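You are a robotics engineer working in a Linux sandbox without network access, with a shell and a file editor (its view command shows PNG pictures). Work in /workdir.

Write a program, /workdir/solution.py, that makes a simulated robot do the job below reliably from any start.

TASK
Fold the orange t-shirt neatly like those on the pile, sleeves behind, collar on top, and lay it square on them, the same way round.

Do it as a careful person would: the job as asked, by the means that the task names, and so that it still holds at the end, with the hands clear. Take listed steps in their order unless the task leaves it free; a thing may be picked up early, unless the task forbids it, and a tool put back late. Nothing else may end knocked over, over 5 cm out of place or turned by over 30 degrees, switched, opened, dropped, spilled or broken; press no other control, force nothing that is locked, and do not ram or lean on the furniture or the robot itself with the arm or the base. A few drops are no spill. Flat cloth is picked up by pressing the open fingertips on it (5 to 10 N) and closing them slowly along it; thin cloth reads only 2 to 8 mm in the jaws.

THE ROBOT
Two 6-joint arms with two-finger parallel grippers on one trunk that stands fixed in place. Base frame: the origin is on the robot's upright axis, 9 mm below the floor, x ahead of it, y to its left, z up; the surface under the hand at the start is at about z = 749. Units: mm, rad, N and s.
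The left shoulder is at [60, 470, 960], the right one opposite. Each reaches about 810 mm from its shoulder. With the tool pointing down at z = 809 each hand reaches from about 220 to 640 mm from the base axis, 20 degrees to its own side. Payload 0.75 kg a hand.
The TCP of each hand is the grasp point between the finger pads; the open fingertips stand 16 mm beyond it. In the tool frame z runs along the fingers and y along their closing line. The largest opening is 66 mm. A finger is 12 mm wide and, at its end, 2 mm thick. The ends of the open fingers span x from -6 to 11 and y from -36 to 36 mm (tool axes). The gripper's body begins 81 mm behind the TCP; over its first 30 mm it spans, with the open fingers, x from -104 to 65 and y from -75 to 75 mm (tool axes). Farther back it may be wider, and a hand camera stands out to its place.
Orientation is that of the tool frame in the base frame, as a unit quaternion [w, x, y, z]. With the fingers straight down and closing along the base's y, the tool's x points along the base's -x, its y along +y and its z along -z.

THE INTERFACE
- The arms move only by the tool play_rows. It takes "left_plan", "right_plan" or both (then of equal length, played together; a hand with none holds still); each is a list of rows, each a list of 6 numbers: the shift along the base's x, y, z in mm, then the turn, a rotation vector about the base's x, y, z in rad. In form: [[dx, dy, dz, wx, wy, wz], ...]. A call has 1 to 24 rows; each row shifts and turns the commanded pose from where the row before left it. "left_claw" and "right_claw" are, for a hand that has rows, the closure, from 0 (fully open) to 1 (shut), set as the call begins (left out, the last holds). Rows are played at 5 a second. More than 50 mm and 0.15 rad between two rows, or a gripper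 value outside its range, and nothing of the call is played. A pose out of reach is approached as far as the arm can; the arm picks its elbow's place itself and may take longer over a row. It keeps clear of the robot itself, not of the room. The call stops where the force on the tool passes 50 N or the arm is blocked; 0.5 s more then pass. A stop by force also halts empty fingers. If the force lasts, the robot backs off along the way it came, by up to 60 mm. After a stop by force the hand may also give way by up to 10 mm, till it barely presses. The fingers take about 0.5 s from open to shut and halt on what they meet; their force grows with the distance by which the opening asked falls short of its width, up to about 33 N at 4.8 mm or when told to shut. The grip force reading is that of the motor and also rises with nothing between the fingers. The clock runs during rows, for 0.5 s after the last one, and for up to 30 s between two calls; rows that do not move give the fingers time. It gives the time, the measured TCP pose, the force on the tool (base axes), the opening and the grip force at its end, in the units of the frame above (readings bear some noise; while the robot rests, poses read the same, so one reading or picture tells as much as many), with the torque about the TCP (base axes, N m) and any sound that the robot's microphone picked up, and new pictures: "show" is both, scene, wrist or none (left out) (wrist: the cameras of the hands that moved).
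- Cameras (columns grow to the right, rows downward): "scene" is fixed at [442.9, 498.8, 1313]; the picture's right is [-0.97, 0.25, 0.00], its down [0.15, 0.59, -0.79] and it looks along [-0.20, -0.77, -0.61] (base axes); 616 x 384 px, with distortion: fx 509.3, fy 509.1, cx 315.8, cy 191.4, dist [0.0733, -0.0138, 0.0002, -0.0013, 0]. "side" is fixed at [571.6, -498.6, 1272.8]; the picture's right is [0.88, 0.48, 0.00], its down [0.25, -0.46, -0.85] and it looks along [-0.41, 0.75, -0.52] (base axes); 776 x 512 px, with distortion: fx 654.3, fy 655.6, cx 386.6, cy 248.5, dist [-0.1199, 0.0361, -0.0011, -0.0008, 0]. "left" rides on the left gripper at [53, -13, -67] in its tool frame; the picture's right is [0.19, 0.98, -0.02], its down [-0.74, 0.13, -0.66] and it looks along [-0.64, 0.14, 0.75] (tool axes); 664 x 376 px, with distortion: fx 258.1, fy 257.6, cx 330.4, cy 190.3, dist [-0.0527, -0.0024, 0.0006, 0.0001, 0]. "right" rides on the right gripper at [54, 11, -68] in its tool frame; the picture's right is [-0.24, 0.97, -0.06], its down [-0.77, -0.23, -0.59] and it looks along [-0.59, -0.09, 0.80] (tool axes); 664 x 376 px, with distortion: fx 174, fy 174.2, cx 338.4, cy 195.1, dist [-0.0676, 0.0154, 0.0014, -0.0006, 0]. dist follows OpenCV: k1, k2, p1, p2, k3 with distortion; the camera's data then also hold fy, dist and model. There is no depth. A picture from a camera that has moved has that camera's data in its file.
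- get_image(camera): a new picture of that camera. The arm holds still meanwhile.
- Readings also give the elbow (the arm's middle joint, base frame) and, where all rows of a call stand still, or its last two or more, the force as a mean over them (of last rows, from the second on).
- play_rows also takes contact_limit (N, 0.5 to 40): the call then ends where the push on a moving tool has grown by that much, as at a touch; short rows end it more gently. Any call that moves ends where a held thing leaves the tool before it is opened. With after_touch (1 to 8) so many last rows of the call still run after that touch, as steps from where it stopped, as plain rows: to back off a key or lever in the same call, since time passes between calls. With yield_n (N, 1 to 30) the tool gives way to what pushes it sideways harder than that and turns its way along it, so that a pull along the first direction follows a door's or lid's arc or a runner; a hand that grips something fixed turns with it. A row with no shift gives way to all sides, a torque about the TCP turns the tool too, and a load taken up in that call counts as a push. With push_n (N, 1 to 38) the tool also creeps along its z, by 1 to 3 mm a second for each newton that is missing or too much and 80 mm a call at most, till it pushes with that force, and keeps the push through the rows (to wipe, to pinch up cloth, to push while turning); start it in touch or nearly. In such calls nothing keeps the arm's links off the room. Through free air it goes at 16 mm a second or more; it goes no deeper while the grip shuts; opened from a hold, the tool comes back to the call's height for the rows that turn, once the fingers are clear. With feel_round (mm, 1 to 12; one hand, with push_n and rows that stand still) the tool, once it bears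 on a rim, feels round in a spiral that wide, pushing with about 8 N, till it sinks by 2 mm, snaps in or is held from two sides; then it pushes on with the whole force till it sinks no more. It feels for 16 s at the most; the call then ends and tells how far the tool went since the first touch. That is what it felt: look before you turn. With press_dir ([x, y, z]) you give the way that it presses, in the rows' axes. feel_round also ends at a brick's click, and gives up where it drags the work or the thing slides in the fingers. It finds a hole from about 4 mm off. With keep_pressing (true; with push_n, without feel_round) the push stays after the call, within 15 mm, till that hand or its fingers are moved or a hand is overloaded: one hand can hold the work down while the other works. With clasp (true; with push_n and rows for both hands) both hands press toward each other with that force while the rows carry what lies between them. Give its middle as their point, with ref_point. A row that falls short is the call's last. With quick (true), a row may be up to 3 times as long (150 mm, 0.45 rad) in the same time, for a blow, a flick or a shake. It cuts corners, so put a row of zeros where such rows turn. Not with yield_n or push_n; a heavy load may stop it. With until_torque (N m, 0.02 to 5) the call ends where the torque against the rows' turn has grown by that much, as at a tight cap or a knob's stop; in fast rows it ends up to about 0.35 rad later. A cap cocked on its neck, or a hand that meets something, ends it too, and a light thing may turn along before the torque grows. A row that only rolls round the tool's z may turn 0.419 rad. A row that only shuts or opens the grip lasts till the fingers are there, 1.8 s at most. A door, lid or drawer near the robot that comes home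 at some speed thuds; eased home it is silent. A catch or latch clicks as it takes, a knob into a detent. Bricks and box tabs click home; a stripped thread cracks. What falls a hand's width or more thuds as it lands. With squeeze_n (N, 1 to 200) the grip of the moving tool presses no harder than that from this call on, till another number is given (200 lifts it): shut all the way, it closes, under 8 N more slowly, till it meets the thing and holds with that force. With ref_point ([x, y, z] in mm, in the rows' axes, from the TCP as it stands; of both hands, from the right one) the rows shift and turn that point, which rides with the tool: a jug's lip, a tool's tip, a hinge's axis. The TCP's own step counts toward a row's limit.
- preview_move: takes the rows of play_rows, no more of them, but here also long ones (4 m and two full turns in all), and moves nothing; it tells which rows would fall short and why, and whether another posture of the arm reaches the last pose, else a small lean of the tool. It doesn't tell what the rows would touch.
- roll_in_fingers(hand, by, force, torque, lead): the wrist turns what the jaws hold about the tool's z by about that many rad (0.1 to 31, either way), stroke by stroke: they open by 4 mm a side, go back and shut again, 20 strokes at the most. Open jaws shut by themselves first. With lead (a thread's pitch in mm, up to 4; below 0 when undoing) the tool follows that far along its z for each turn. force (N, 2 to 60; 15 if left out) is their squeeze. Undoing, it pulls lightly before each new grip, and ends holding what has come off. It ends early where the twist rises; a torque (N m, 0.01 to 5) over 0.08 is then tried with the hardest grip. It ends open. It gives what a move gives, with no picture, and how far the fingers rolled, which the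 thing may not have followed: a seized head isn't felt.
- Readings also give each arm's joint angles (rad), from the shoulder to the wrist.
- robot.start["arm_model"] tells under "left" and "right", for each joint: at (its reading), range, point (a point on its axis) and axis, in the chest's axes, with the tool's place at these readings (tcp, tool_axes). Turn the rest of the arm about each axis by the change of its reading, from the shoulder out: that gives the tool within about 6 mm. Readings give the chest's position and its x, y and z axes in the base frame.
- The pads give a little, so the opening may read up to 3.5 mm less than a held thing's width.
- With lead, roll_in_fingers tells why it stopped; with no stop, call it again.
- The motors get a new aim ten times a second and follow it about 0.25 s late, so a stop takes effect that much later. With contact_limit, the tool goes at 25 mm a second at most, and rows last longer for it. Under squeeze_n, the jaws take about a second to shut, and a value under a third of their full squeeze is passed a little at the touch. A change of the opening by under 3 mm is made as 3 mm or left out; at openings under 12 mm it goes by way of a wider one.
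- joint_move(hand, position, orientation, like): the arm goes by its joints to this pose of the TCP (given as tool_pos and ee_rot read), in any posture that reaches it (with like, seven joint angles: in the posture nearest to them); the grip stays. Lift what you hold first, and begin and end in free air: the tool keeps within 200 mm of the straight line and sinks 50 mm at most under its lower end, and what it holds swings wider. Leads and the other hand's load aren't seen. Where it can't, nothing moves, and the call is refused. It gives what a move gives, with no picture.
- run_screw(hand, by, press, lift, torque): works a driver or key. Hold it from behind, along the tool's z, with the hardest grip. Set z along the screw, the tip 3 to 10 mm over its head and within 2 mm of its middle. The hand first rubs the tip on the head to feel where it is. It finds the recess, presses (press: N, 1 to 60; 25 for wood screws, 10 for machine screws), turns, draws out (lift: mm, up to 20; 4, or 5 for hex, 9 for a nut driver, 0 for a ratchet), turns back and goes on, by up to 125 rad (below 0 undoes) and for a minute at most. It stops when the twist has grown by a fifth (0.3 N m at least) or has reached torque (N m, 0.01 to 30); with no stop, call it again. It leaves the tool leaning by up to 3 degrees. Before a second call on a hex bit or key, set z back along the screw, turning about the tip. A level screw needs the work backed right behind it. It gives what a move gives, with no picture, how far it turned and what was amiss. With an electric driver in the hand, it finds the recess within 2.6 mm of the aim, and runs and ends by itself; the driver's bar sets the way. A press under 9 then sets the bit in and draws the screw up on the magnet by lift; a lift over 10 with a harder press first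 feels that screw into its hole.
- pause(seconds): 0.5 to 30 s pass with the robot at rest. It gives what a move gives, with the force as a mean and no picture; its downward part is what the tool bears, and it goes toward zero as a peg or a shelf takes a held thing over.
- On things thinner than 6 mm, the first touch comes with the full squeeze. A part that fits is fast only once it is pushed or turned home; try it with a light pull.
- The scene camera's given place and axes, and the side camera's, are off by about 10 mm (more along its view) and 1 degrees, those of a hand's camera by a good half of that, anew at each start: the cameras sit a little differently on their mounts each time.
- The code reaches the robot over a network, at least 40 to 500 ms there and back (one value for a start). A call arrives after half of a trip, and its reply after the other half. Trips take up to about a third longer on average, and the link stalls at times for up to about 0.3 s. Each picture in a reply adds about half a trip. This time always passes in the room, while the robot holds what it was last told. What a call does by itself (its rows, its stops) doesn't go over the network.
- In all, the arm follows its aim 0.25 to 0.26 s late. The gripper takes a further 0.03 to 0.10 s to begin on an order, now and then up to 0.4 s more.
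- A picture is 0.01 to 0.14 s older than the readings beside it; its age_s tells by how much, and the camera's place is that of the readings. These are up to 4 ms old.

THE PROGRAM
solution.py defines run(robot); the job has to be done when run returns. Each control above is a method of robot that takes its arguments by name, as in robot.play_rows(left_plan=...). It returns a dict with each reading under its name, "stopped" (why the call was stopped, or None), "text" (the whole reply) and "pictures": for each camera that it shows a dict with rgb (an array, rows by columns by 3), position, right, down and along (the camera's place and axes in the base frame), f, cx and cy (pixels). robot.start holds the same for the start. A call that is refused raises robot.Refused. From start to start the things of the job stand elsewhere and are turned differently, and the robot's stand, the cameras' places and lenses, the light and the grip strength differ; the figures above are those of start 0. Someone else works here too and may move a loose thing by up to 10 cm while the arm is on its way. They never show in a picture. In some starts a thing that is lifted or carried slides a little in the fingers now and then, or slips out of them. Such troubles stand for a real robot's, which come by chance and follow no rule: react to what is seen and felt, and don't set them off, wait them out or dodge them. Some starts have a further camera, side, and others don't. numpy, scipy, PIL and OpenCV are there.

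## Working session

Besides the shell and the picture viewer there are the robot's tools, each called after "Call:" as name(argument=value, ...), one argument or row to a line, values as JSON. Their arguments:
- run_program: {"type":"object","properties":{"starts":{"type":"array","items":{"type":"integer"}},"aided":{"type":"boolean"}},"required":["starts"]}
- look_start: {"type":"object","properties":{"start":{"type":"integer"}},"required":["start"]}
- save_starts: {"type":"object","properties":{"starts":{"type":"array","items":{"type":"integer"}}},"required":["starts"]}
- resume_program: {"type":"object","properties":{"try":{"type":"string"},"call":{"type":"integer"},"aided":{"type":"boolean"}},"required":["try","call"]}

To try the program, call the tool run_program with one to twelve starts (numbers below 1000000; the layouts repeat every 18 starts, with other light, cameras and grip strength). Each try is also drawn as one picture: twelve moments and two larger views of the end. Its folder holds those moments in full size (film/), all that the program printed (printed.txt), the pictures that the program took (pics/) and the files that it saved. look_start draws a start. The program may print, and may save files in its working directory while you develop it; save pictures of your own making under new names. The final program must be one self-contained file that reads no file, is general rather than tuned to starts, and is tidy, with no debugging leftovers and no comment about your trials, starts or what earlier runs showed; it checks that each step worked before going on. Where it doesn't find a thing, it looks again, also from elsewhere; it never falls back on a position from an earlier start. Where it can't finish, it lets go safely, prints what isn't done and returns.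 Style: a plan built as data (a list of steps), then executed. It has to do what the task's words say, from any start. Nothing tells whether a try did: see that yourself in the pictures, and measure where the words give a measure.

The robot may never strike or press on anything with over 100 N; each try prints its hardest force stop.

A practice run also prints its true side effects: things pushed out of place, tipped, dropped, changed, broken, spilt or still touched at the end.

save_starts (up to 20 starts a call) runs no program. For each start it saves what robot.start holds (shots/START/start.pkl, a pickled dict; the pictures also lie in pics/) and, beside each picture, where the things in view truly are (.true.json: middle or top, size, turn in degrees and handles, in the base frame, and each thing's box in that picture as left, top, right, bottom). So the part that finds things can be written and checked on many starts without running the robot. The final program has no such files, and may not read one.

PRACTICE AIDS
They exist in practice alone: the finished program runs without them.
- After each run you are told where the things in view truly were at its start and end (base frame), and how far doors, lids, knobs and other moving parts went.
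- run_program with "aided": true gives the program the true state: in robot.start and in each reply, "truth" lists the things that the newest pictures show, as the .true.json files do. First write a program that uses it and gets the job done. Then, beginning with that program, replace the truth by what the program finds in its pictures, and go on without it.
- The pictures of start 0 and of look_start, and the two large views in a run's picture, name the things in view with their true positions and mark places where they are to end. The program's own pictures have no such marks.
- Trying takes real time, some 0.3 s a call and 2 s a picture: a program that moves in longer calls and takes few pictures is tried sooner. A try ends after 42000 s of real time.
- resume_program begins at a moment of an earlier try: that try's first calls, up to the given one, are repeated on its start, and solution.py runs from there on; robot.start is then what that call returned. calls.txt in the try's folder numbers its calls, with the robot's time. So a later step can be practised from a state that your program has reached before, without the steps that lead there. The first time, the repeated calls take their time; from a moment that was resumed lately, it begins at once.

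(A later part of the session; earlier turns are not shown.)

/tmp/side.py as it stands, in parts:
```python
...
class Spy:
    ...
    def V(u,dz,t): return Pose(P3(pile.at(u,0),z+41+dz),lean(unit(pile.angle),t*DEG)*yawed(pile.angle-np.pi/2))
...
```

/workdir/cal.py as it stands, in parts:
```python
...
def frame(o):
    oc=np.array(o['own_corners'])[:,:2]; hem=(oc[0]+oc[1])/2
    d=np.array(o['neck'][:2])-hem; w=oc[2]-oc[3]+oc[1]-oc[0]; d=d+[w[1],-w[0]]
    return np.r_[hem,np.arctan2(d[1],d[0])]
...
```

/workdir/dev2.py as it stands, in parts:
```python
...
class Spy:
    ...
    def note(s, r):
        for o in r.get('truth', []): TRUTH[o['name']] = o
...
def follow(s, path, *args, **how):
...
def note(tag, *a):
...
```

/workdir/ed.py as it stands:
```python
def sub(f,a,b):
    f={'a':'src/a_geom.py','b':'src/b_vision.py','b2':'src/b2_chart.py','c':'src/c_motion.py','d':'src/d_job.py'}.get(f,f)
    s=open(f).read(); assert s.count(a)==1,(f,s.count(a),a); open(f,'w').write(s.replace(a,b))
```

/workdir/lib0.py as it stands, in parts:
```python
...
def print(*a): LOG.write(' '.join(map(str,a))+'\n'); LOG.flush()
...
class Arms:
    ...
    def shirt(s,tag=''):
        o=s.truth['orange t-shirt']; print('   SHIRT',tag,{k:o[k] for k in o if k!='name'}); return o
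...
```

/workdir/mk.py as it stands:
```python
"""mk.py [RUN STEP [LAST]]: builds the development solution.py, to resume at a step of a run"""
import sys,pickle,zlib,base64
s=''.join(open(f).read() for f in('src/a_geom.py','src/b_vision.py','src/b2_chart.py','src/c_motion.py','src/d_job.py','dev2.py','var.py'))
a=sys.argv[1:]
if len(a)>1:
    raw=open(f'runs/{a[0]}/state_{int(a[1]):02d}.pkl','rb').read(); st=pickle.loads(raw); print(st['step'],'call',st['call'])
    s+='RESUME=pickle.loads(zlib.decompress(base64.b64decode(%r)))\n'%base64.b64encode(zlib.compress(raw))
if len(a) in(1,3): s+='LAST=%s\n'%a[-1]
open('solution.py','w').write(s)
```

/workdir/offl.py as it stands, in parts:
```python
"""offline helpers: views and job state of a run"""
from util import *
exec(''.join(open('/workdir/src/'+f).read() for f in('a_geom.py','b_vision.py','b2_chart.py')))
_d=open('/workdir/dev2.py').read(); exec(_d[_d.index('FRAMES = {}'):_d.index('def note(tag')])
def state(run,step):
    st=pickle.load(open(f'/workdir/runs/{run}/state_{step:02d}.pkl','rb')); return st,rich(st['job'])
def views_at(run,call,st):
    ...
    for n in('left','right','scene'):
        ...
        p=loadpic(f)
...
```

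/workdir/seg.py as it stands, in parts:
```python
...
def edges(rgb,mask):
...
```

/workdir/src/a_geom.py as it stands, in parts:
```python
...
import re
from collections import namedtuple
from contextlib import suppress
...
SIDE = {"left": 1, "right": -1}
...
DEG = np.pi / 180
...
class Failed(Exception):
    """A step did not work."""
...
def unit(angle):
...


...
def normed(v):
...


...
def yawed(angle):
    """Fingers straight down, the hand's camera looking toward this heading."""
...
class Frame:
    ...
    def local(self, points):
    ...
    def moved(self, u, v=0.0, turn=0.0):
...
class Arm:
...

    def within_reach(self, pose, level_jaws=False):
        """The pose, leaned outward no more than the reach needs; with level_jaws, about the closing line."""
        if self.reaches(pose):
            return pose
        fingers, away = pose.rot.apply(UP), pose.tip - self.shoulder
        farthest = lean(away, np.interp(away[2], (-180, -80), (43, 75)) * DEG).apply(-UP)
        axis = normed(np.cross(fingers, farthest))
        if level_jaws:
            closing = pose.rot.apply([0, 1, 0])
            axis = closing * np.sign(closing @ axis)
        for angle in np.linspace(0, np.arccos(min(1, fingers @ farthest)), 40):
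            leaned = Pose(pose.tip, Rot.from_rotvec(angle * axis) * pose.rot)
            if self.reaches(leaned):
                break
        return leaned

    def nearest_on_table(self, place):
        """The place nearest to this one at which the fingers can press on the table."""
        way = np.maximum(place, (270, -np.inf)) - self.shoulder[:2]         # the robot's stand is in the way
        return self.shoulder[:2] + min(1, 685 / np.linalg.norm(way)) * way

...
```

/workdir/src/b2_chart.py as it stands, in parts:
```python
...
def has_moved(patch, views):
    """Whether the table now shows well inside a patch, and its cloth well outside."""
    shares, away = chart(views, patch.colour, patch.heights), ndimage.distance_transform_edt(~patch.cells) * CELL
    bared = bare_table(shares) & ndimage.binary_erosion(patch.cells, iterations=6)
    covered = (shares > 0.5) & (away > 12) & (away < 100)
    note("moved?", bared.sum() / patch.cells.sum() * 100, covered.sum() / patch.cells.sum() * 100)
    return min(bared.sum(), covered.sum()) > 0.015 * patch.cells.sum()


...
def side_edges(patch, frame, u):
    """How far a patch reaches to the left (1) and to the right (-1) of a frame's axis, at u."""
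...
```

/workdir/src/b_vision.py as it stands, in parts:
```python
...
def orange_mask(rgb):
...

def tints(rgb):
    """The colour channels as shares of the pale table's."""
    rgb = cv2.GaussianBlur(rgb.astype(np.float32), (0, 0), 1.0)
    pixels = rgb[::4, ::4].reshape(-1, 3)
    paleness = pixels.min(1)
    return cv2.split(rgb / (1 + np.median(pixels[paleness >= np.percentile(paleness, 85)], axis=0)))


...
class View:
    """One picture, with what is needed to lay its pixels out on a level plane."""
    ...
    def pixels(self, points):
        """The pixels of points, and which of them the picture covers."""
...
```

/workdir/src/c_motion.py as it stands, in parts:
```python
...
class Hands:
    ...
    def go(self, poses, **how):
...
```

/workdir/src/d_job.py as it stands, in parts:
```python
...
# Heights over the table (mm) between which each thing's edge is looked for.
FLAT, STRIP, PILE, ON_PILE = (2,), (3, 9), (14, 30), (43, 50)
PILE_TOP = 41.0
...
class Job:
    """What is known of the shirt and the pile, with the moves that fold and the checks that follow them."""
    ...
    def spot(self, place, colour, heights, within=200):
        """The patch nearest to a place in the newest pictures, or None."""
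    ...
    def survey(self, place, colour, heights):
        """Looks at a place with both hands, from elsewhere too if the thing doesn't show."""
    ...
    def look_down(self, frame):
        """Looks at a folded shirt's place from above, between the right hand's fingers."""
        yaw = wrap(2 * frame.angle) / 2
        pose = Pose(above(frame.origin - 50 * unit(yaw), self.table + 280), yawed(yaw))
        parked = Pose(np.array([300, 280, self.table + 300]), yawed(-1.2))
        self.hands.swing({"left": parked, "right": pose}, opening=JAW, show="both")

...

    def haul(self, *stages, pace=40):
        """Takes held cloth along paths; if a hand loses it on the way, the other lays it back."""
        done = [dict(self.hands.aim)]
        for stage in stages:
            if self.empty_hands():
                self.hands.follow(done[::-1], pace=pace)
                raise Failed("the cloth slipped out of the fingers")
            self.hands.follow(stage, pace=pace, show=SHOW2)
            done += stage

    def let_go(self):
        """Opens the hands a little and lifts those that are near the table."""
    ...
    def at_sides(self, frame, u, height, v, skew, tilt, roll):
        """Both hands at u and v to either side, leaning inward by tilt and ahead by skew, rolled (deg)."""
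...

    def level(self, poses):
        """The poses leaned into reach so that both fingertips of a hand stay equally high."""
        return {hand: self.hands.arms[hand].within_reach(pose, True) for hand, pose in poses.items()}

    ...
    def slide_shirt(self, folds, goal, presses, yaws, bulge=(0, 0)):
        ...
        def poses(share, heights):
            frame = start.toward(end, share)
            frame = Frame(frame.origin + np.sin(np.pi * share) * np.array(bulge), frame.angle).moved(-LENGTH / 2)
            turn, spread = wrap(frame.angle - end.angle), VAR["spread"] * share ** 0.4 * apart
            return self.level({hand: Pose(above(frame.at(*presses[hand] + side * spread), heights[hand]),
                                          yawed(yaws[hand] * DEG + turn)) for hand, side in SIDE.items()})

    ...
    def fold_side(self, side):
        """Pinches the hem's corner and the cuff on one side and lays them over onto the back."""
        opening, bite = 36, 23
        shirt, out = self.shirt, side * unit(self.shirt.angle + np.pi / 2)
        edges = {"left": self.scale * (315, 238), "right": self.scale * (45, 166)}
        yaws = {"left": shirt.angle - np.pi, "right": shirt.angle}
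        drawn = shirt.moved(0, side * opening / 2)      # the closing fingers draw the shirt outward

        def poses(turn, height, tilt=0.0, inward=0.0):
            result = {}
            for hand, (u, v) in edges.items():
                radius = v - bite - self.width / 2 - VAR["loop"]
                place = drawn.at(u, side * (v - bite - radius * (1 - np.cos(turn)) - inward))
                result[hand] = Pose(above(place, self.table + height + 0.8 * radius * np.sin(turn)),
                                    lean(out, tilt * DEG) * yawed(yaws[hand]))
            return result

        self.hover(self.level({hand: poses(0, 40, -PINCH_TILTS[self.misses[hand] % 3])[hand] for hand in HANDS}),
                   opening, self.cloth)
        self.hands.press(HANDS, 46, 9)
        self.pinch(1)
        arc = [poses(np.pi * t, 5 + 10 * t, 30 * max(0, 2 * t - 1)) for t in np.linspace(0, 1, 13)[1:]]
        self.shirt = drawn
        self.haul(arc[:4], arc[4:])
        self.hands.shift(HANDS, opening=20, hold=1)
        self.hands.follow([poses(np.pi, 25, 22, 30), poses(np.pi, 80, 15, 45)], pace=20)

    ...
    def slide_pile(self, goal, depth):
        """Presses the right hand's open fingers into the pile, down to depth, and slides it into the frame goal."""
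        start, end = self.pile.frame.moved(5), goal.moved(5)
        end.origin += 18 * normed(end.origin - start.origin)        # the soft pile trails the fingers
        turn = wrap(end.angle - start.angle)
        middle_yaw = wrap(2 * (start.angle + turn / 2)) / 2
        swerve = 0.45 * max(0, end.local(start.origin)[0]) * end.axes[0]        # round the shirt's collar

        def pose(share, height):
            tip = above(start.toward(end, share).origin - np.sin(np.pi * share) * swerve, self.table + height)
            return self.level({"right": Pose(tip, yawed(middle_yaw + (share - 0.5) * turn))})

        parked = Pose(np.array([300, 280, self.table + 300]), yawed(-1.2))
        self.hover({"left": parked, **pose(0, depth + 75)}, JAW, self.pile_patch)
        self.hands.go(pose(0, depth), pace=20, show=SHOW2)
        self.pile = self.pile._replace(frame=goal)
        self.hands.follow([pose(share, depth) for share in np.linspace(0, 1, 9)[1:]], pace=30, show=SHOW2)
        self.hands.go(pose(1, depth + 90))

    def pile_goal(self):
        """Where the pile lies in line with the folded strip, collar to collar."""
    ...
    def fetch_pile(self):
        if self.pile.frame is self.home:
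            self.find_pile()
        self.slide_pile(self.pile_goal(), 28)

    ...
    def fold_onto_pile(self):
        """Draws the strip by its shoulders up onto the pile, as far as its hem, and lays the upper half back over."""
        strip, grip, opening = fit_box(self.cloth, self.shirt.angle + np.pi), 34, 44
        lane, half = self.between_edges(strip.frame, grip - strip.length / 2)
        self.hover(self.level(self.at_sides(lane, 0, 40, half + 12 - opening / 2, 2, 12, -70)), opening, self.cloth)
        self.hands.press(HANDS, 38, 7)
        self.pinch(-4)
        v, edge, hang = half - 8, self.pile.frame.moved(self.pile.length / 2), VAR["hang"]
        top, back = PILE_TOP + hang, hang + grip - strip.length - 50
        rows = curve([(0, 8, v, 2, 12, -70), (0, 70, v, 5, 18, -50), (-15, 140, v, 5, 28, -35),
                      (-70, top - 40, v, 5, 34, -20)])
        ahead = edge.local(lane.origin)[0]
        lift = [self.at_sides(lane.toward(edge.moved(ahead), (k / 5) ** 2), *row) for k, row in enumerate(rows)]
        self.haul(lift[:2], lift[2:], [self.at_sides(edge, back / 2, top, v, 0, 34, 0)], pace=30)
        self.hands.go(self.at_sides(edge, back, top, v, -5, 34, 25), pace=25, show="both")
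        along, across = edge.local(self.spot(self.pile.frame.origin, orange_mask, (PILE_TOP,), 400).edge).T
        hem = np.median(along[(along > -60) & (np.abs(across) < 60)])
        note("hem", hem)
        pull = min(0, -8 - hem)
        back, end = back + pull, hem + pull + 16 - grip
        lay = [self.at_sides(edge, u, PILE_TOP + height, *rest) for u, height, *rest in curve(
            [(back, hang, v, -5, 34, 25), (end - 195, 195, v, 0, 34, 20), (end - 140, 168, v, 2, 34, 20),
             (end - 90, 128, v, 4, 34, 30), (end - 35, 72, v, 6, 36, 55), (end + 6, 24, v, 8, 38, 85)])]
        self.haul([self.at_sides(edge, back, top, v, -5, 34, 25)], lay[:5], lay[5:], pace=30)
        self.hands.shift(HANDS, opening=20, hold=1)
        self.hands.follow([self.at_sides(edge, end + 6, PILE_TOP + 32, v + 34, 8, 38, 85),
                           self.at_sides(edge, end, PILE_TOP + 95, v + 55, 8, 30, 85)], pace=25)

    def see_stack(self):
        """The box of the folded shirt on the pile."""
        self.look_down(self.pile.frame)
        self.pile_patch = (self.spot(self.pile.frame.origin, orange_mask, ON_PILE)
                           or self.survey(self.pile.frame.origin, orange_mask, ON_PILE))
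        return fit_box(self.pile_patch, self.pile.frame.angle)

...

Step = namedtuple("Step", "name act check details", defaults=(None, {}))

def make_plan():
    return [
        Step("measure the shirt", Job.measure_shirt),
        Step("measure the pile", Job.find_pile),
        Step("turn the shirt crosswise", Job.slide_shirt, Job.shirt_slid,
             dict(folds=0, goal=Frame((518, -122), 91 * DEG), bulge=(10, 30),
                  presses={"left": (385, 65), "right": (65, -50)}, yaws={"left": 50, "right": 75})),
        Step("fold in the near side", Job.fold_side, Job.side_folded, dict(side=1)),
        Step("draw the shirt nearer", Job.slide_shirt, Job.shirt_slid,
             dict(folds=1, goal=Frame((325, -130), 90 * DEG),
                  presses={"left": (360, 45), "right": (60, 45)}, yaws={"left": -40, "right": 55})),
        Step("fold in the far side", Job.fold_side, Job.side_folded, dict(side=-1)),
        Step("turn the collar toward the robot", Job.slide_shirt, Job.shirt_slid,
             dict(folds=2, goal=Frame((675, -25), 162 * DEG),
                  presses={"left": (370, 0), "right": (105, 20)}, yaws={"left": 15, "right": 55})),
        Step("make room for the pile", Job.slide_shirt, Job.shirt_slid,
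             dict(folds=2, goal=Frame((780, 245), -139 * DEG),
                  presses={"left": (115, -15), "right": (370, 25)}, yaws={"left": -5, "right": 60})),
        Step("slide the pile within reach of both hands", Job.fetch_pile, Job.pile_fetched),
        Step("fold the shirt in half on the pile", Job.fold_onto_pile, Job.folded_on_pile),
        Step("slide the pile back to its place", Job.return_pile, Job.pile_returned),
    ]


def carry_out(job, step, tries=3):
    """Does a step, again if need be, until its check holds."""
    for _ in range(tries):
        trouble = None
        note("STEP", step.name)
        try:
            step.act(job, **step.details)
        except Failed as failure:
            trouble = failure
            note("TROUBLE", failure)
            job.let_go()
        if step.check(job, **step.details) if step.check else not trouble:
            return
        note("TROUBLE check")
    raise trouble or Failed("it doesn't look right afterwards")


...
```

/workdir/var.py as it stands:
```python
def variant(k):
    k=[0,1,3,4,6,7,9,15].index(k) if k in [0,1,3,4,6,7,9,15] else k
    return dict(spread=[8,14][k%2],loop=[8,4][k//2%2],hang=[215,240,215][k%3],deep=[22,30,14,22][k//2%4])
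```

```bash
cd /workdir && python - <<'E'
from ed import sub
sub('a','''    def within_reach(self, pose, level_jaws=False):
        """The pose, leaned outward no more than the reach needs; with level_jaws, about the closing line."""''','''    def within_reach(self, pose, askew=1.0):
        """The pose, leaned outward no more than the reach needs; the less askew, the more about the closing line."""''')
sub('a','''        axis = normed(np.cross(fingers, farthest))
        if level_jaws:
            closing = pose.rot.apply([0, 1, 0])
            axis = closing * np.sign(closing @ axis)
''','''        axis, closing = normed(np.cross(fingers, farthest)), pose.rot.apply([0, 1, 0])
        axis = normed(askew * axis + (1 - askew) * (closing @ axis) * closing)
''')
sub('a','(270, -np.inf)','(276, -np.inf)')
sub('a','from collections import namedtuple','from collections import Counter, namedtuple')
sub('b','''def tints(rgb):''','''def packet_mask(rgb):
    """The folded orange shirt, with the print on its front."""
    mask = orange_mask(rgb).astype(np.uint8)
    for contour in cv2.findContours(mask, cv2.RETR_EXTERNAL, cv2.CHAIN_APPROX_SIMPLE)[0]:
        cv2.fillConvexPoly(mask, cv2.convexHull(contour), 1)
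    return mask > 0


def tints(rgb):''')
sub('b2','0.015 * patch','0.025 * patch')
sub('d','(14, 30), (43, 50)','(14, 30), (50, 62)')
sub('d','frame.origin - 50 * unit(yaw), self.table + 280)','frame.origin - 22 * unit(yaw), self.table + 300)')
sub('d','''    def level(self, poses):
        """The poses leaned into reach so that both fingertips of a hand stay equally high."""
        return {hand: self.hands.arms[hand].within_reach(pose, True) for hand, pose in poses.items()}''','''    def level(self, poses, askew=0.0):
        """The poses leaned into reach so that both fingertips of a hand stay about equally high."""
        return {hand: self.hands.arms[hand].within_reach(pose, askew) for hand, pose in poses.items()}''')
sub('d','''yawed(yaws[hand] * DEG + turn)) for hand, side in SIDE.items()})''','''yawed(yaws[hand] * DEG + turn)) for hand, side in SIDE.items()}, 0.15)''')
sub('d','VAR["spread"] * share','8 * share')
sub('d','''        drawn = shirt.moved(0, side * opening / 2)      # the closing fingers draw the shirt outward
''','''        seen = {hand: np.clip(side_edges(self.cloth, shirt, u)[side], v - 22, v + 3) for hand, (u, v) in edges.items()}
        drawn = shirt.moved(0, side * opening / 2)      # the closing fingers draw the shirt outward
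''')
sub('d','side * (v - bite - radius * (1','side * (seen[hand] - bite - radius * (1')
sub('d','''    def haul(self, *stages, pace=40):''','''    def haul(self, *stages, pace=40, show="none"):''')
sub('d','self.hands.follow(stage, pace=pace, show=SHOW2)','self.hands.follow(stage, pace=pace, show=show)')
sub('d','self.slide_pile(self.pile_goal(), 28)','self.slide_pile(self.pile_goal(), 19)')
sub('d','pace=20, show=SHOW2)','pace=20)')
sub('d','''self.pile.length / 2), VAR["hang"]
        top, back = PILE_TOP + hang, hang + grip - strip.length - 50''','''self.pile.length / 2), 230
        top, back = PILE_TOP + hang, grip - strip.length + 132''')
sub('d','''        self.hands.go(self.at_sides(edge, back, top, v, -5, 34, 25), pace=25, show="both")
        along, across = edge.local(self.spot(self.pile.frame.origin, orange_mask, (PILE_TOP,), 400).edge).T
        hem = np.median(along[(along > -60) & (np.abs(across) < 60)])
        note("hem", hem)
        pull = min(0, -8 - hem)
        back, end = back + pull, hem + pull + 16 - grip
''','''        for _ in range(3):
            self.haul([self.at_sides(edge, back, top, v, -5, 34, 25)], pace=25, show="wrist")
            pull = np.clip(self.hem_beyond(edge) + 10, 0, 35)
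            back -= pull
            if pull < 15:
                break
        end = -3 - grip
''')
sub('d','''lay[:5], lay[5:], pace=30)''','''lay[:5], lay[5:], pace=30, show=SHOW2)''')
sub('d','''    def see_stack(self):''','''    def hem_beyond(self, edge):
        """How far the hem of the held strip still lies beyond the pile's edge."""
        patch = self.spot(self.pile.frame.origin, orange_mask, (PILE_TOP + 4,), 400)
        if not patch:
            raise Failed("the cameras don't show the hem")
        hems = [side_edges(patch, edge.moved(0, turn=-np.pi / 2), v)[1] for v in range(-60, 61, 20)]
        note("hem", np.median(hems), np.array(hems))
        return np.median(hems)

    def see_stack(self):''')
sub('d','''(self.spot(self.pile.frame.origin, orange_mask, ON_PILE)
                           or self.survey(self.pile.frame.origin, orange_mask, ON_PILE))''','''(self.spot(self.pile.frame.origin, packet_mask, ON_PILE)
                           or self.survey(self.pile.frame.origin, packet_mask, ON_PILE))''')
s=open('src/d_job.py').read()
s=s[:s.index('def carry_out')]+'''def attempt(job, step):
    """Does a step and checks it; gives what went wrong, or None."""
    trouble = None
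    note("STEP", step.name)
    try:
        step.act(job, **step.details)
    except Failed as failure:
        trouble = str(failure)
        note("TROUBLE", failure)
        job.let_go()
    if not step.check:
        return trouble
    return None if step.check(job, **step.details) else trouble or "it doesn't look right afterwards"


def run(robot):
    job, plan = Job(robot), make_plan()
    number, failures = 0, Counter()
    while number < len(plan):
        step = plan[number]
        try:
            trouble = attempt(job, step)
            failures[number] += bool(trouble)
            if failures[number] == TRIES:
                raise Failed(trouble)
        except (Failed, robot.Refused) as failure:
            print(f"Could not {step.name}: {failure}.")
            print("Not done: " + "; ".join(left.name for left in plan[number:]) + ".")
            return
        if trouble: note("TROUBLE check")
        number += -step.back if trouble else 1
    print("The orange shirt lies folded on the pile.")
'''
s=s.replace('''Step = namedtuple("Step", "name act check details", defaults=(None, {}))''','''TRIES = 4

# A step that fails is tried again, beginning so many steps back.
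Step = namedtuple("Step", "name act check details back", defaults=(None, {}, 0))''')
s=s.replace('dict(side=1)),','dict(side=1), back=1),').replace('dict(side=-1)),','dict(side=-1), back=1),')
open('src/d_job.py','w').write(s)
open('var.py','w').write('''def variant(k):
    L=[0,1,3,4,8,9,12,13,15,16]
    k=L.index(k) if k in L else k
    return dict(loop=[-2,-8][k%2],deep=[22,28][k//2%2])
''')
E
python mk.py && for n in 3 4 15 16; do python mock2.py $n | grep -v STEP | cut -c1-100; done; cat mkprev.py; for s in 6 7 9 15; do grep -h 'shift<pinch' runs/024_start$s/log.txt | sed -E 's/.* w ([0-9.]+).*/\1/' | tr '\n' ' '; echo; done
```

```text
# VAR {'layout': 3, 'loop': -2, 'deep': 28}
   RISK right [454. -78. 795.] [  9.  79. -51.] True 7.6
   RISK right [463. -78. 786.] [ 12.  78. -53.] True 12.5
   RISK left [532. 193. 791.] [-11.  81.  64.] True 15.9
   RISK right [469. -78. 776.] [ 14.  76. -54.] True 17.8
   RISK left [537. 193. 765.] [-12.  77.  65.] True 21.6
   RISK right [471. -78. 765.] [ 16.  74. -55.] True 22.5
   RISK left [567. 194. 775.] [-8. 72. 64.] True 21.0
   RISK right [501. -77. 775.] [ 11.  70. -54.] True 21.9
   RISK right [529. -78. 788.] [  14.   64. -154.] True 10.8
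The orange shirt lies folded on the pile.
# VAR {'layout': 4, 'loop': -8, 'deep': 28}
   RISK right [465. -78. 798.] [  9.  78. -52.] True 9.3
   RISK right [475. -78. 789.] [ 11.  74. -53.] True 15.8
   RISK left [545. 194. 792.] [-10.  81.  64.] True 17.8
   RISK right [481. -78. 777.] [ 13.  72. -54.] True 21.1
   RISK left [549. 194. 765.] [-11.  76.  65.] True 23.4
   RISK right [483. -78. 765.] [ 15.  73. -55.] True 24.3
   RISK left [579. 194. 775.] [-8. 69. 65.] True 24.2
   RISK right [513. -77. 775.] [ 11.  66. -55.] True 25.1
   RISK right [529. -78. 788.] [  14.   64. -154.] True 10.8
The orange shirt lies folded on the pile.
# VAR {'layout': 15, 'loop': -2, 'deep': 22}
   RISK right [454. -78. 795.] [  9.  79. -51.] True 7.6
   RISK right [463. -78. 786.] [ 12.  78. -53.] True 12.5
   RISK left [533. 193. 791.] [-11.  81.  64.] True 15.9
   RISK right [469. -78. 776.] [ 14.  76. -54.] True 17.8
   RISK left [537. 193. 765.] [-12.  77.  65.] True 21.6
   RISK right [471. -78. 765.] [ 16.  74. -55.] True 22.5
   RISK left [567. 194. 775.] [-8. 72. 64.] True 21.0
   RISK right [501. -77. 775.] [ 11.  70. -54.] True 21.9
   RISK right [529. -78. 788.] [  14.   64. -154.] True 10.8
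The orange shirt lies folded on the pile.
# VAR {'layout': 16, 'loop': -8, 'deep': 22}
   RISK right [464. -78. 798.] [  9.  78. -52.] True 9.3
   RISK right [474. -78. 789.] [ 11.  74. -53.] True 15.8
   RISK left [544. 194. 792.] [-10.  80.  64.] True 17.8
   RISK right [481. -78. 777.] [ 13.  72. -54.] True 21.1
   RISK left [549. 194. 765.] [-11.  76.  65.] True 23.4
   RISK right [483. -78. 765.] [ 15.  73. -55.] True 24.3
   RISK left [579. 194. 775.] [-8. 69. 65.] True 24.2
   RISK right [513. -77. 775.] [ 11.  66. -55.] True 25.1
   RISK right [529. -78. 788.] [  14.   64. -154.] True 10.8
The orange shirt lies folded on the pile.
import pickle
R=[r for r in pickle.load(open('/tmp/mock/rec.pkl','rb')) if r[2][0]<360]
open('solution.py','w').write(open('src/a_geom.py').read()+"R=%r\n"%R+"""
def run(robot):
    for step,h,x in R:
        a=read_pose(robot.start,h); b=Pose(np.array(x[:3]),Rot.from_quat(x[3:])); arm=Arm(robot.start,h)
        P=[a]+[Pose(above(y[:2],max(y[2],950)),Rot.from_rotvec(y[3:6])*yawed(y[6])) for y in np.linspace(arm.spell(a),arm.spell(b),4)[1:]]+[b]
        rows=[np.r_[q.tip-p.tip-TIP*(q.rot.apply(UP)-p.rot.apply(UP)),(q.rot*p.rot.inv()).as_rotvec()].tolist() for p,q in zip(P,P[1:])]
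        o='left' if h=='right' else 'right'
        t=robot.preview_move(**{h+'_plan':[[0.]*6]+rows,o+'_plan':[[50,SIDE[o]*350,0,0,0,0]]+[[0.]*6]*4})['text']
        if 'short' in t or 'body' in t: print(step,h,np.round(x[:3]),t[:150])
    print(len(R),t)
""")
2.7 2.3 3.0 3.8 4.2 3.4 
2.4 1.9 3.0 3.4 3.4 3.5 
2.2 1.9 1.9 2.2 
3.0 1.6 2.4 2.4 
```

```bash
cd /workdir && python mock2.py 4 >/dev/null; python mkprev.py
```

```text
(no output)
```

Call:
run_program(
  starts=[4],
  aided=true,
)

```text
start 4: the program ran to its end; ended at 7 s after 154 calls; force stops 0; side effects: none; picture: runs/025_start4/film.png
truly, at the start (base frame, mm): orange t-shirt middle [419.0, 124.0, 732.0], its own corners (two of the hem, then the upper outer ends) [[185.0, -38.0, 732.0], [190.0, 295.0, 732.0], [538.0, 375.0, 733.0], [530.0, -130.0, 733.0]], the middle of its top edge [622.0, 121.0, 732.0], 100% lying open; folded blue kids t-shirt middle [522.0, -335.0, 760.0]; folded teal kids t-shirt middle [515.0, -329.0, 740.0]
truly, at the end (base frame, mm): orange t-shirt middle [419.0, 124.0, 732.0], its own corners (two of the hem, then the upper outer ends) [[185.0, -38.0, 732.0], [190.0, 295.0, 732.0], [538.0, 375.0, 733.0], [530.0, -130.0, 733.0]], the middle of its top edge [622.0, 121.0, 732.0], 100% lying open; folded blue kids t-shirt middle [522.0, -335.0, 760.0]; folded teal kids t-shirt middle [515.0, -329.0, 740.0]
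2 right [276.  78. 749.] right hand would fall short: row 5 (row 5: joint 3 at its end (1 is at the shoulder); short by 187.0 mm and 0.0 rad; another posture of the arm reache
2 right [288.  68. 749.] right hand would fall short: row 4 (row 4: the arm is stretched; short by 8.0 mm and 0.0 rad; another posture of the arm reaches the last pose)
2 right [303.  59. 749.] right hand would fall short: row 4 (row 4: the arm is stretched; short by 4.0 mm and 0.0 rad; another posture of the arm reaches the last pose)
2 right [319.  51. 749.] right hand would fall short: row 4 (row 4: the arm is stretched; short by 7.0 mm and 0.0 rad; another posture of the arm reaches the last pose)
2 right [336.  42. 749.] right hand would fall short: row 4 (row 4: the arm is stretched; short by 6.0 mm and 0.0 rad; another posture of the arm reaches the last pose)
2 right [354.  34. 749.] right hand would fall short: row 4 (row 4: the arm is stretched; short by 3.0 mm and 0.0 rad; another posture of the arm reaches the last pose)
5 left [290. 185. 765.] left hand would fall short: row 5 (row 5: the arm would meet the robot's body; short by 13.0 mm and 0.0 rad; no clear posture reaches the last pose fr
5 left [290. 185. 765.] left hand would fall short: row 5 (row 5: the arm would meet the robot's body; short by 13.0 mm and 0.0 rad; no clear posture reaches the last pose fr
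7 right [324.  58. 751.] right hand would fall short: row 4 (row 4: the arm is stretched; short by 5.0 mm and 0.0 rad; another posture of the arm reaches the last pose)
7 right [335.  50. 751.] right hand would fall short: row 4 (row 4: the arm is stretched; short by 6.0 mm and 0.0 rad; another posture of the arm reaches the last pose)
7 right [347.  41. 751.] right hand would fall short: row 4 (row 4: the arm is stretched; short by 6.0 mm and 0.017 rad; another posture of the arm reaches the last pose)
154 every row is in reach
```

```bash
cd /workdir && python - <<'E'
from ed import sub
sub('d','30 * max(0, 2 * t - 1)','20 * max(0, 2 * t - 1)')
sub('d','poses(np.pi, 25, 22, 30), poses(np.pi, 80, 15, 45)','poses(np.pi, 25, 15, 22), poses(np.pi, 80, 10, 35)')
E
python mk.py
```

```text
(no output)
```

Call:
run_program(
  starts=[0,1,3,4,8,9,12,13],
  aided=true,
)

```text
start 0: the program ran to its end; ended at 179 s after 89 calls; force stops 0; side effects: none; picture: runs/026_start0/film.png
truly, at the start (base frame, mm): orange t-shirt middle [426.0, 54.0, 751.0], its own corners (two of the hem, then the upper outer ends) [[197.0, -117.0, 751.0], [191.0, 216.0, 751.0], [535.0, 309.0, 752.0], [545.0, -196.0, 752.0]], the middle of its top edge [628.0, 58.0, 751.0], 100% lying open; folded blue kids t-shirt middle [365.0, -447.0, 779.0]; folded teal kids t-shirt middle [362.0, -439.0, 759.0]
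truly, at the end (base frame, mm): orange t-shirt middle [347.0, -418.0, 791.0], its own corners (two of the hem, then the upper outer ends) [[429.0, -382.0, 796.0], [390.0, -494.0, 795.0], [341.0, -504.0, 753.0], [396.0, -359.0, 790.0]], the middle of its top edge [456.0, -472.0, 793.0], 32% lying open; folded blue kids t-shirt middle [377.0, -413.0, 776.0]; folded teal kids t-shirt middle [377.0, -395.0, 758.0]
The orange shirt lies folded on the pile.

start 1: the program ran to its end; ended at 227 s after 86 calls; force stops 1, the hardest at 59 N; side effects: kid pile was pushed out of place; picture: runs/026_start1/film.png
truly, at the start (base frame, mm): orange t-shirt middle [454.0, 50.0, 741.0], its own corners (two of the hem, then the upper outer ends) [[183.0, -40.0, 740.0], [282.0, 278.0, 741.0], [639.0, 256.0, 741.0], [488.0, -225.0, 741.0]], the middle of its top edge [647.0, -11.0, 740.0], 100% lying open; folded blue kids t-shirt middle [322.0, -393.0, 769.0]; folded teal kids t-shirt middle [314.0, -390.0, 748.0]
truly, at the end (base frame, mm): orange t-shirt middle [319.0, -387.0, 782.0], its own corners (two of the hem, then the upper outer ends) [[257.0, -338.0, 779.0], [242.0, -299.0, 787.0], [349.0, -291.0, 783.0], [273.0, -466.0, 774.0]], the middle of its top edge [238.0, -379.0, 793.0], 27% lying open; folded blue kids t-shirt middle [296.0, -327.0, 764.0]; folded teal kids t-shirt middle [296.0, -323.0, 746.0]
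The orange shirt lies folded on the pile.

start 3: the program ran to its end; ended at 225 s after 80 calls; force stops 0; side effects: kid pile was pushed out of place; picture: runs/026_start3/film.png
truly, at the start (base frame, mm): orange t-shirt middle [443.0, 148.0, 750.0], its own corners (two of the hem, then the upper outer ends) [[209.0, -16.0, 749.0], [213.0, 317.0, 750.0], [560.0, 399.0, 750.0], [554.0, -106.0, 750.0]], the middle of its top edge [645.0, 145.0, 749.0], 100% lying open; folded blue kids t-shirt middle [487.0, -297.0, 778.0]; folded teal kids t-shirt middle [479.0, -294.0, 757.0]
truly, at the end (base frame, mm): orange t-shirt middle [445.0, -286.0, 793.0], its own corners (two of the hem, then the upper outer ends) [[491.0, -215.0, 796.0], [520.0, -276.0, 794.0], [505.0, -307.0, 787.0], [421.0, -218.0, 785.0]], the middle of its top edge [565.0, -249.0, 791.0], 31% lying open; folded blue kids t-shirt middle [455.0, -256.0, 774.0]; folded teal kids t-shirt middle [448.0, -251.0, 756.0]
The orange shirt lies folded on the pile.

start 4: the program ran to its end; ended at 164 s after 74 calls; force stops 0; side effects: kid pile was pushed out of place; picture: runs/026_start4/film.png
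truly, at the start (base frame, mm): orange t-shirt middle [419.0, 124.0, 732.0], its own corners (two of the hem, then the upper outer ends) [[185.0, -38.0, 732.0], [190.0, 295.0, 732.0], [538.0, 375.0, 733.0], [530.0, -130.0, 733.0]], the middle of its top edge [622.0, 121.0, 732.0], 100% lying open; folded blue kids t-shirt middle [522.0, -335.0, 760.0]; folded teal kids t-shirt middle [515.0, -329.0, 740.0]
truly, at the end (base frame, mm): orange t-shirt middle [388.0, -208.0, 763.0], its own corners (two of the hem, then the upper outer ends) [[394.0, -109.0, 780.0], [456.0, -208.0, 740.0], [396.0, -214.0, 745.0], [358.0, -129.0, 780.0]], the middle of its top edge [495.0, -203.0, 732.0], 26% lying open; folded blue kids t-shirt middle [341.0, -128.0, 757.0]; socket switch middle [884.0, -355.0, 1017.0], turned to -7.0 degrees (shut -7.0, open 7.0); second socket switch middle [882.0, -385.0, 1017.0], turned to 7.0 degrees (shut -7.0, open 7.0); folded teal kids t-shirt middle [333.0, -124.0, 739.0]
truly, parts that move: socket switch turns from -7 (shut) to 7 (open) degrees: -7 at the start, -7 to -7 on the way, -7 at the end; second socket switch turns from -7 (shut) to 7 (open) degrees: 7 at the start, 7 to 7 on the way, 7 at the end
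The orange shirt lies folded on the pile.

start 8: the program ran to its end; ended at 174 s after 80 calls; force stops 0; side effects: kid pile was pushed out of place; picture: runs/026_start8/film.png
truly, at the start (base frame, mm): orange t-shirt middle [502.0, 137.0, 736.0], its own corners (two of the hem, then the upper outer ends) [[286.0, -49.0, 736.0], [256.0, 282.0, 736.0], [594.0, 398.0, 737.0], [638.0, -104.0, 737.0]], the middle of its top edge [704.0, 155.0, 736.0], 100% lying open; folded blue kids t-shirt middle [517.0, -346.0, 764.0]; folded teal kids t-shirt middle [511.0, -340.0, 744.0]
truly, at the end (base frame, mm): orange t-shirt middle [436.0, -252.0, 763.0], its own corners (two of the hem, then the upper outer ends) [[430.0, -129.0, 788.0], [511.0, -261.0, 735.0], [492.0, -330.0, 735.0], [405.0, -146.0, 785.0]], the middle of its top edge [577.0, -312.0, 736.0], 36% lying open; folded blue kids t-shirt middle [369.0, -143.0, 760.0]; folded teal kids t-shirt middle [350.0, -123.0, 743.0]
The orange shirt lies folded on the pile.

start 9: the program ran to its end; ended at 192 s after 80 calls; force stops 0; side effects: none; picture: runs/026_start9/film.png
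truly, at the start (base frame, mm): orange t-shirt middle [458.0, 109.0, 745.0], its own corners (two of the hem, then the upper outer ends) [[212.0, -35.0, 745.0], [243.0, 297.0, 745.0], [596.0, 349.0, 746.0], [548.0, -153.0, 746.0]], the middle of its top edge [660.0, 90.0, 745.0], 100% lying open; folded blue kids t-shirt middle [544.0, -319.0, 773.0]; folded teal kids t-shirt middle [540.0, -311.0, 753.0]
truly, at the end (base frame, mm): orange t-shirt middle [487.0, -306.0, 779.0], its own corners (two of the hem, then the upper outer ends) [[682.0, -265.0, 781.0], [689.0, -295.0, 769.0], [385.0, -258.0, 799.0], [481.0, -244.0, 784.0]], the middle of its top edge [347.0, -291.0, 771.0], 41% lying open; folded blue kids t-shirt middle [547.0, -304.0, 771.0]; folded teal kids t-shirt middle [545.0, -297.0, 752.0]; socket switch middle [952.0, -276.0, 1030.0], turned to -7.0 degrees (shut -7.0, open 7.0); second socket switch middle [955.0, -305.0, 1030.0], turned to 7.0 degrees (shut -7.0, open 7.0)
truly, parts that move: socket switch turns from -7 (shut) to 7 (open) degrees: -7 at the start, -7 to -7 on the way, -7 at the end; second socket switch turns from -7 (shut) to 7 (open) degrees: 7 at the start, 7 to 7 on the way, 7 at the end
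The orange shirt lies folded on the pile.

start 12: the program ran to its end; ended at 241 s after 91 calls; force stops 1, the hardest at 67 N; side effects: kid pile was pushed out of place; picture: runs/026_start12/film.png
truly, at the start (base frame, mm): orange t-shirt middle [491.0, -32.0, 738.0], its own corners (two of the hem, then the upper outer ends) [[326.0, -266.0, 737.0], [217.0, 49.0, 738.0], [517.0, 244.0, 739.0], [681.0, -233.0, 739.0]], the middle of its top edge [682.0, 34.0, 737.0], 100% lying open; folded blue kids t-shirt middle [355.0, -532.0, 766.0]; folded teal kids t-shirt middle [352.0, -524.0, 745.0]
truly, at the end (base frame, mm): orange t-shirt middle [330.0, -140.0, 783.0], its own corners (two of the hem, then the upper outer ends) [[367.0, -44.0, 782.0], [414.0, -105.0, 783.0], [365.0, -140.0, 770.0], [273.0, -92.0, 785.0]], the middle of its top edge [422.0, -71.0, 776.0], 30% lying open; folded blue kids t-shirt middle [336.0, -110.0, 762.0]; folded teal kids t-shirt middle [336.0, -110.0, 744.0]
The orange shirt lies folded on the pile.

start 13: the program ran to its end; ended at 208 s after 78 calls; force stops 1, the hardest at 60 N; side effects: kid pile was pushed out of place; picture: runs/026_start13/film.png
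truly, at the start (base frame, mm): orange t-shirt middle [496.0, 137.0, 746.0], its own corners (two of the hem, then the upper outer ends) [[262.0, -26.0, 745.0], [267.0, 307.0, 746.0], [615.0, 387.0, 746.0], [606.0, -117.0, 746.0]], the middle of its top edge [699.0, 134.0, 745.0], 100% lying open; folded blue kids t-shirt middle [406.0, -284.0, 774.0]; folded teal kids t-shirt middle [400.0, -278.0, 753.0]
truly, at the end (base frame, mm): orange t-shirt middle [612.0, 98.0, 751.0], its own corners (two of the hem, then the upper outer ends) [[780.0, 236.0, 763.0], [794.0, 219.0, 761.0], [492.0, 84.0, 766.0], [563.0, 2.0, 769.0]], the middle of its top edge [452.0, -25.0, 745.0], 50% lying open; folded blue kids t-shirt middle [334.0, -105.0, 771.0]; folded teal kids t-shirt middle [336.0, -109.0, 752.0]
Could not slide the pile within reach of both hands: it doesn't look right afterwards.
Not done: slide the pile within reach of both hands; fold the shirt in half on the pile; slide the pile back to its place.
```

```bash
cd /workdir && ./sm 026 'TROUBLE|strip|fetched|hem|stacked|returned' | sed -E 's/\[np.float64[^]]*\]//g; s/Box//g; s/TROUBLE/T/g' | cut -c1-700; python t_gap.py 026 | sed -E 's/2shirt[^|]*\|//; s/4shirt[^|]*\|//g'
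```

```text
0 T stopped in row 8 (right hand): the held thing left the tool; the commanded pose is now the measured one @22|strip (350,92 92° 416x179)  @44|strip (473,41 158° 425x164)  @53|strip (618,93 -142° 413x176)  @60|fetched (347,-123 32° 211x170) [6.4 -4.8] -4.8 @67|hem 13 [14 8.9 10 11 13 16 18 ] @76|hem 13 [7.6 11 13 13 11 22 19] @77|hem -59 [-60 -64 -60 -59 -53 -56 -56] @78|stacked (341,-123 30° 226x195) [-5.4 3.3] -2.0 @84|returned (365,-413 -20° 219x200) [-15 24 ] 9.4 @89
1 strip (355,79 92° 425x161)  @38|strip (464,50 162° 426x157)  @45|strip (618,100 -141° 424x152)  @50|fetched (342,-138 69° 200x164) [-21 -13] 30 @57|T check @57|T stopped in row 6 (right hand): the force on the tool passed its limit at 59 N (the readings are from after the stop); the commanded pose is now the measured one @58|fetched (356,-129 74° 196x166) [-7.5 -15] 35 @63|T check @63|fetched (346,-112 52° 191x165) [-6.2 4.7] 13 @68|hem -19 [-17 -20 -22 -19 -17 -20 -16] @75|stacked (342,-123 53° 208x180) [-11 -3.9] 0.9 @81|returned (313,-375 -125° 197x197) [5.5 -17] 33 @86
3 strip (355,81 91° 419x166)  @39|strip (468,48 160° 420x161)  @46|strip (617,100 -143° 416x159)  @53|fetched (333,-112 37° 210x171) [-2.7 1.2] 0.3 @60|hem 20 [22 20 10 6.6 20 20 18] @68|hem -47 [-42 -40 -44 -48 -47 -48 -52] @69|stacked (325,-117 37° 220x189) [-9.6 0.3] 0.2 @75|returned (458,-275 23° 213x195) [-15 26] 1.7 @80
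4 strip (360,95 89° 415x163)  @35|strip (468,46 160° 416x155)  @42|strip (615,102 -143° 404x155)  @47|fetched (325,-111 36° 206x172) [-5.1 1.7] -0.4 @54|hem 10 [9.9 11 11 10 10 14 8.5] @62|hem 0.9 [5. 0.9 -1.6 0.6 7.6 5.5 -40] @63|stacked (317,-117 34° 215x185) [-9.4 0.3] -2.0 @69|returned (404,-188 30° 150x224) [-104 146] 25 @74
8 strip (353,79 91° 419x169)  @39|strip (467,48 160° 419x164)  @47|strip (617,96 -145° 412x166)  @53|fetched (326,-105 32° 206x173) [-1.9 2.2] -2.4 @60|hem -3.6 [3.2 1.9 -4.2 -5. -4.7 -3.6 2.3] @69|stacked (317,-107 30° 221x196) [-9.4 2.5] -1.9 @75|returned (438,-243 29° 127x314) [-69 93] 34 @80
9 strip (366,79 91° 420x152)  @40|strip (470,45 160° 422x145)  @48|strip (615,97 -143° 417x145)  @54|fetched (335,-118 34° 205x173) [-5.3 -4.4] -2.2 @61|T there is no cloth where it is to be gripped @70|stacked (315,-139 49° 308x163) [-28 -6.1] 14 @75|returned (520,-299 -2.9° 305x177) [-30 7.6] 13 @80
12 strip (359,78 88° 426x170)  @37|strip (468,47 160° 424x166)  @45|strip (616,92 -145° 421x167)  @50|fetched (330,-176 58° 198x172) [-45 -56] 23 @57|T check @57|T stopped in row 6 (right hand): the force on the tool passed its limit at 67 N (the readings are from after the stop); the commanded pose is now the measured one @58|fetched (340,-176 61° 199x171) [-36 -62] 26 @63|T check @63|fetched (335,-100 36° 198x169) [1.4 2.6] 1.5 @68|hem 5.8 [11 12 -1. 0.9 2.6 8.4 5.8] @76|hem -36 [-27 -36 -36 -35 -34 -41 -39] @77|stacked (331,-116 41° 222x185) [-12 -10] 4.7 @83|returned (321,-706 -177° 127x86) [-56 174] 29 @91
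13 strip (356,78 90° 423x161)  @41|strip (465,47 161° 424x154)  @49|strip (618,102 -143° 417x156)  @55|fetched (346,-135 73° 207x172) [-11 -27] 36 @62|T check @62|T stopped in row 6 (right hand): the force on the tool passed its limit at 60 N (the readings are from after the stop); the commanded pose is now the measured one @63|fetched (367,-129 81° 195x172) [3. -35] 44 @68|T check @68|fetched (335,-109 58° 198x165) [-9.1 -0.8] 21 @73|T check @73|fetched (339,-102 52° 197x167) [-2.2 2.9] 15 @78
026_start0  3shirt gap 218 cuffs 213 top 26 |  5strip gap 68 cuffs 64 top 27 | 7strip gap 74 cuffs 72 top 30 | 9stacked gap 99 cuffs 152 top 71
026_start1  3shirt gap 166 cuffs 178 top 19 |  5strip gap 15 cuffs 90 top 37 | 7strip gap 16 cuffs 102 top 31 | 9stacked gap 31 cuffs 151 top 81
026_start12  3shirt gap 186 cuffs 197 top 25 |  5strip gap 46 cuffs 122 top 28 | 7strip gap 65 cuffs 131 top 28 | 9stacked gap 75 cuffs 106 top 75
026_start13  3shirt gap 170 cuffs 179 top 24 |  5strip gap 20 cuffs 103 top 37 | 7strip gap 22 cuffs 108 top 32
026_start3  3shirt gap 181 cuffs 204 top 21 |  5strip gap 27 cuffs 96 top 33 | 7strip gap 28 cuffs 100 top 30 | 9stacked gap 40 cuffs 95 top 76
026_start4  3shirt gap 175 cuffs 198 top 34 |  5strip gap 22 cuffs 116 top 24 | 7strip gap 17 cuffs 118 top 25 | 9stacked gap 31 cuffs 143 top 80
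026_start8  3shirt gap 181 cuffs 201 top 16 |  5strip gap 30 cuffs 100 top 28 | 7strip gap 35 cuffs 103 top 26 | 9stacked gap 51 cuffs 145 top 74
026_start9  3shirt gap 164 cuffs 183 top 21 |  5strip gap 16 cuffs 106 top 31 | 7strip gap 15 cuffs 124 top 36 | 9stacked gap 34 cuffs 98 top 75
```

```bash
cd /workdir && cat > stk.py <<'E'
"""stk.py RUN tags: scene crop and top view of looks"""
from offl import *
import sys
cols=[]
for d in sorted(glob.glob(f'runs/{sys.argv[1]}_*'),key=lambda d:int(d.split('start')[1].split('_')[0])):
    if len(sys.argv)>3 and d.split('start')[1] not in sys.argv[3].split(','): continue
    col=[]
    for t in sys.argv[2].split(','):
        tag,c=t.split(':'); H=240 if c!='s' else 170
        try: pics,T,z=pickle.load(open(f'{d}/look_{tag}.pkl','rb'))
        except Exception: col.append(np.zeros((H,230,3),'u1')); continue
        b=np.array(T['folded blue kids t-shirt']['centre']); V=View('',pics[{'l':'left','r':'right','s':'scene'}[c]],np.zeros(6))
        if c=='s':
            (cx,cy),_=V.pixels(b+[0,0,15]); k=np.linalg.norm(V.place-b)/509/1.4
            im=cv2.warpAffine(V.rgb,np.array([[k,0,115-k*cx],[0,k,85-k*cy]]),(230,H),flags=cv2.INTER_CUBIC)
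        else:
            x,y=np.meshgrid(b[0]-(np.arange(H)-120)*1.35,b[1]-(np.arange(230)-115)*1.35,indexing='ij')
            im=cv2.remap(V.rgb,V.pixels(np.dstack([x,y,x*0+z+(55 if tag[0] in '91' else 30)]))[0].astype('f4'),None,cv2.INTER_CUBIC)
        im=im[...,::-1].copy(); cv2.putText(im,d.split('start')[1]+':'+tag,(3,14),0,0.45,(255,0,0),1); col.append(im)
    cols.append(np.vstack(col))
cv2.imwrite('v/m.png',np.hstack(cols))
E
python stk.py 026 8fetched:s,9stacked:s,9stacked:r,10returned:s
```

```text
(no output)
```

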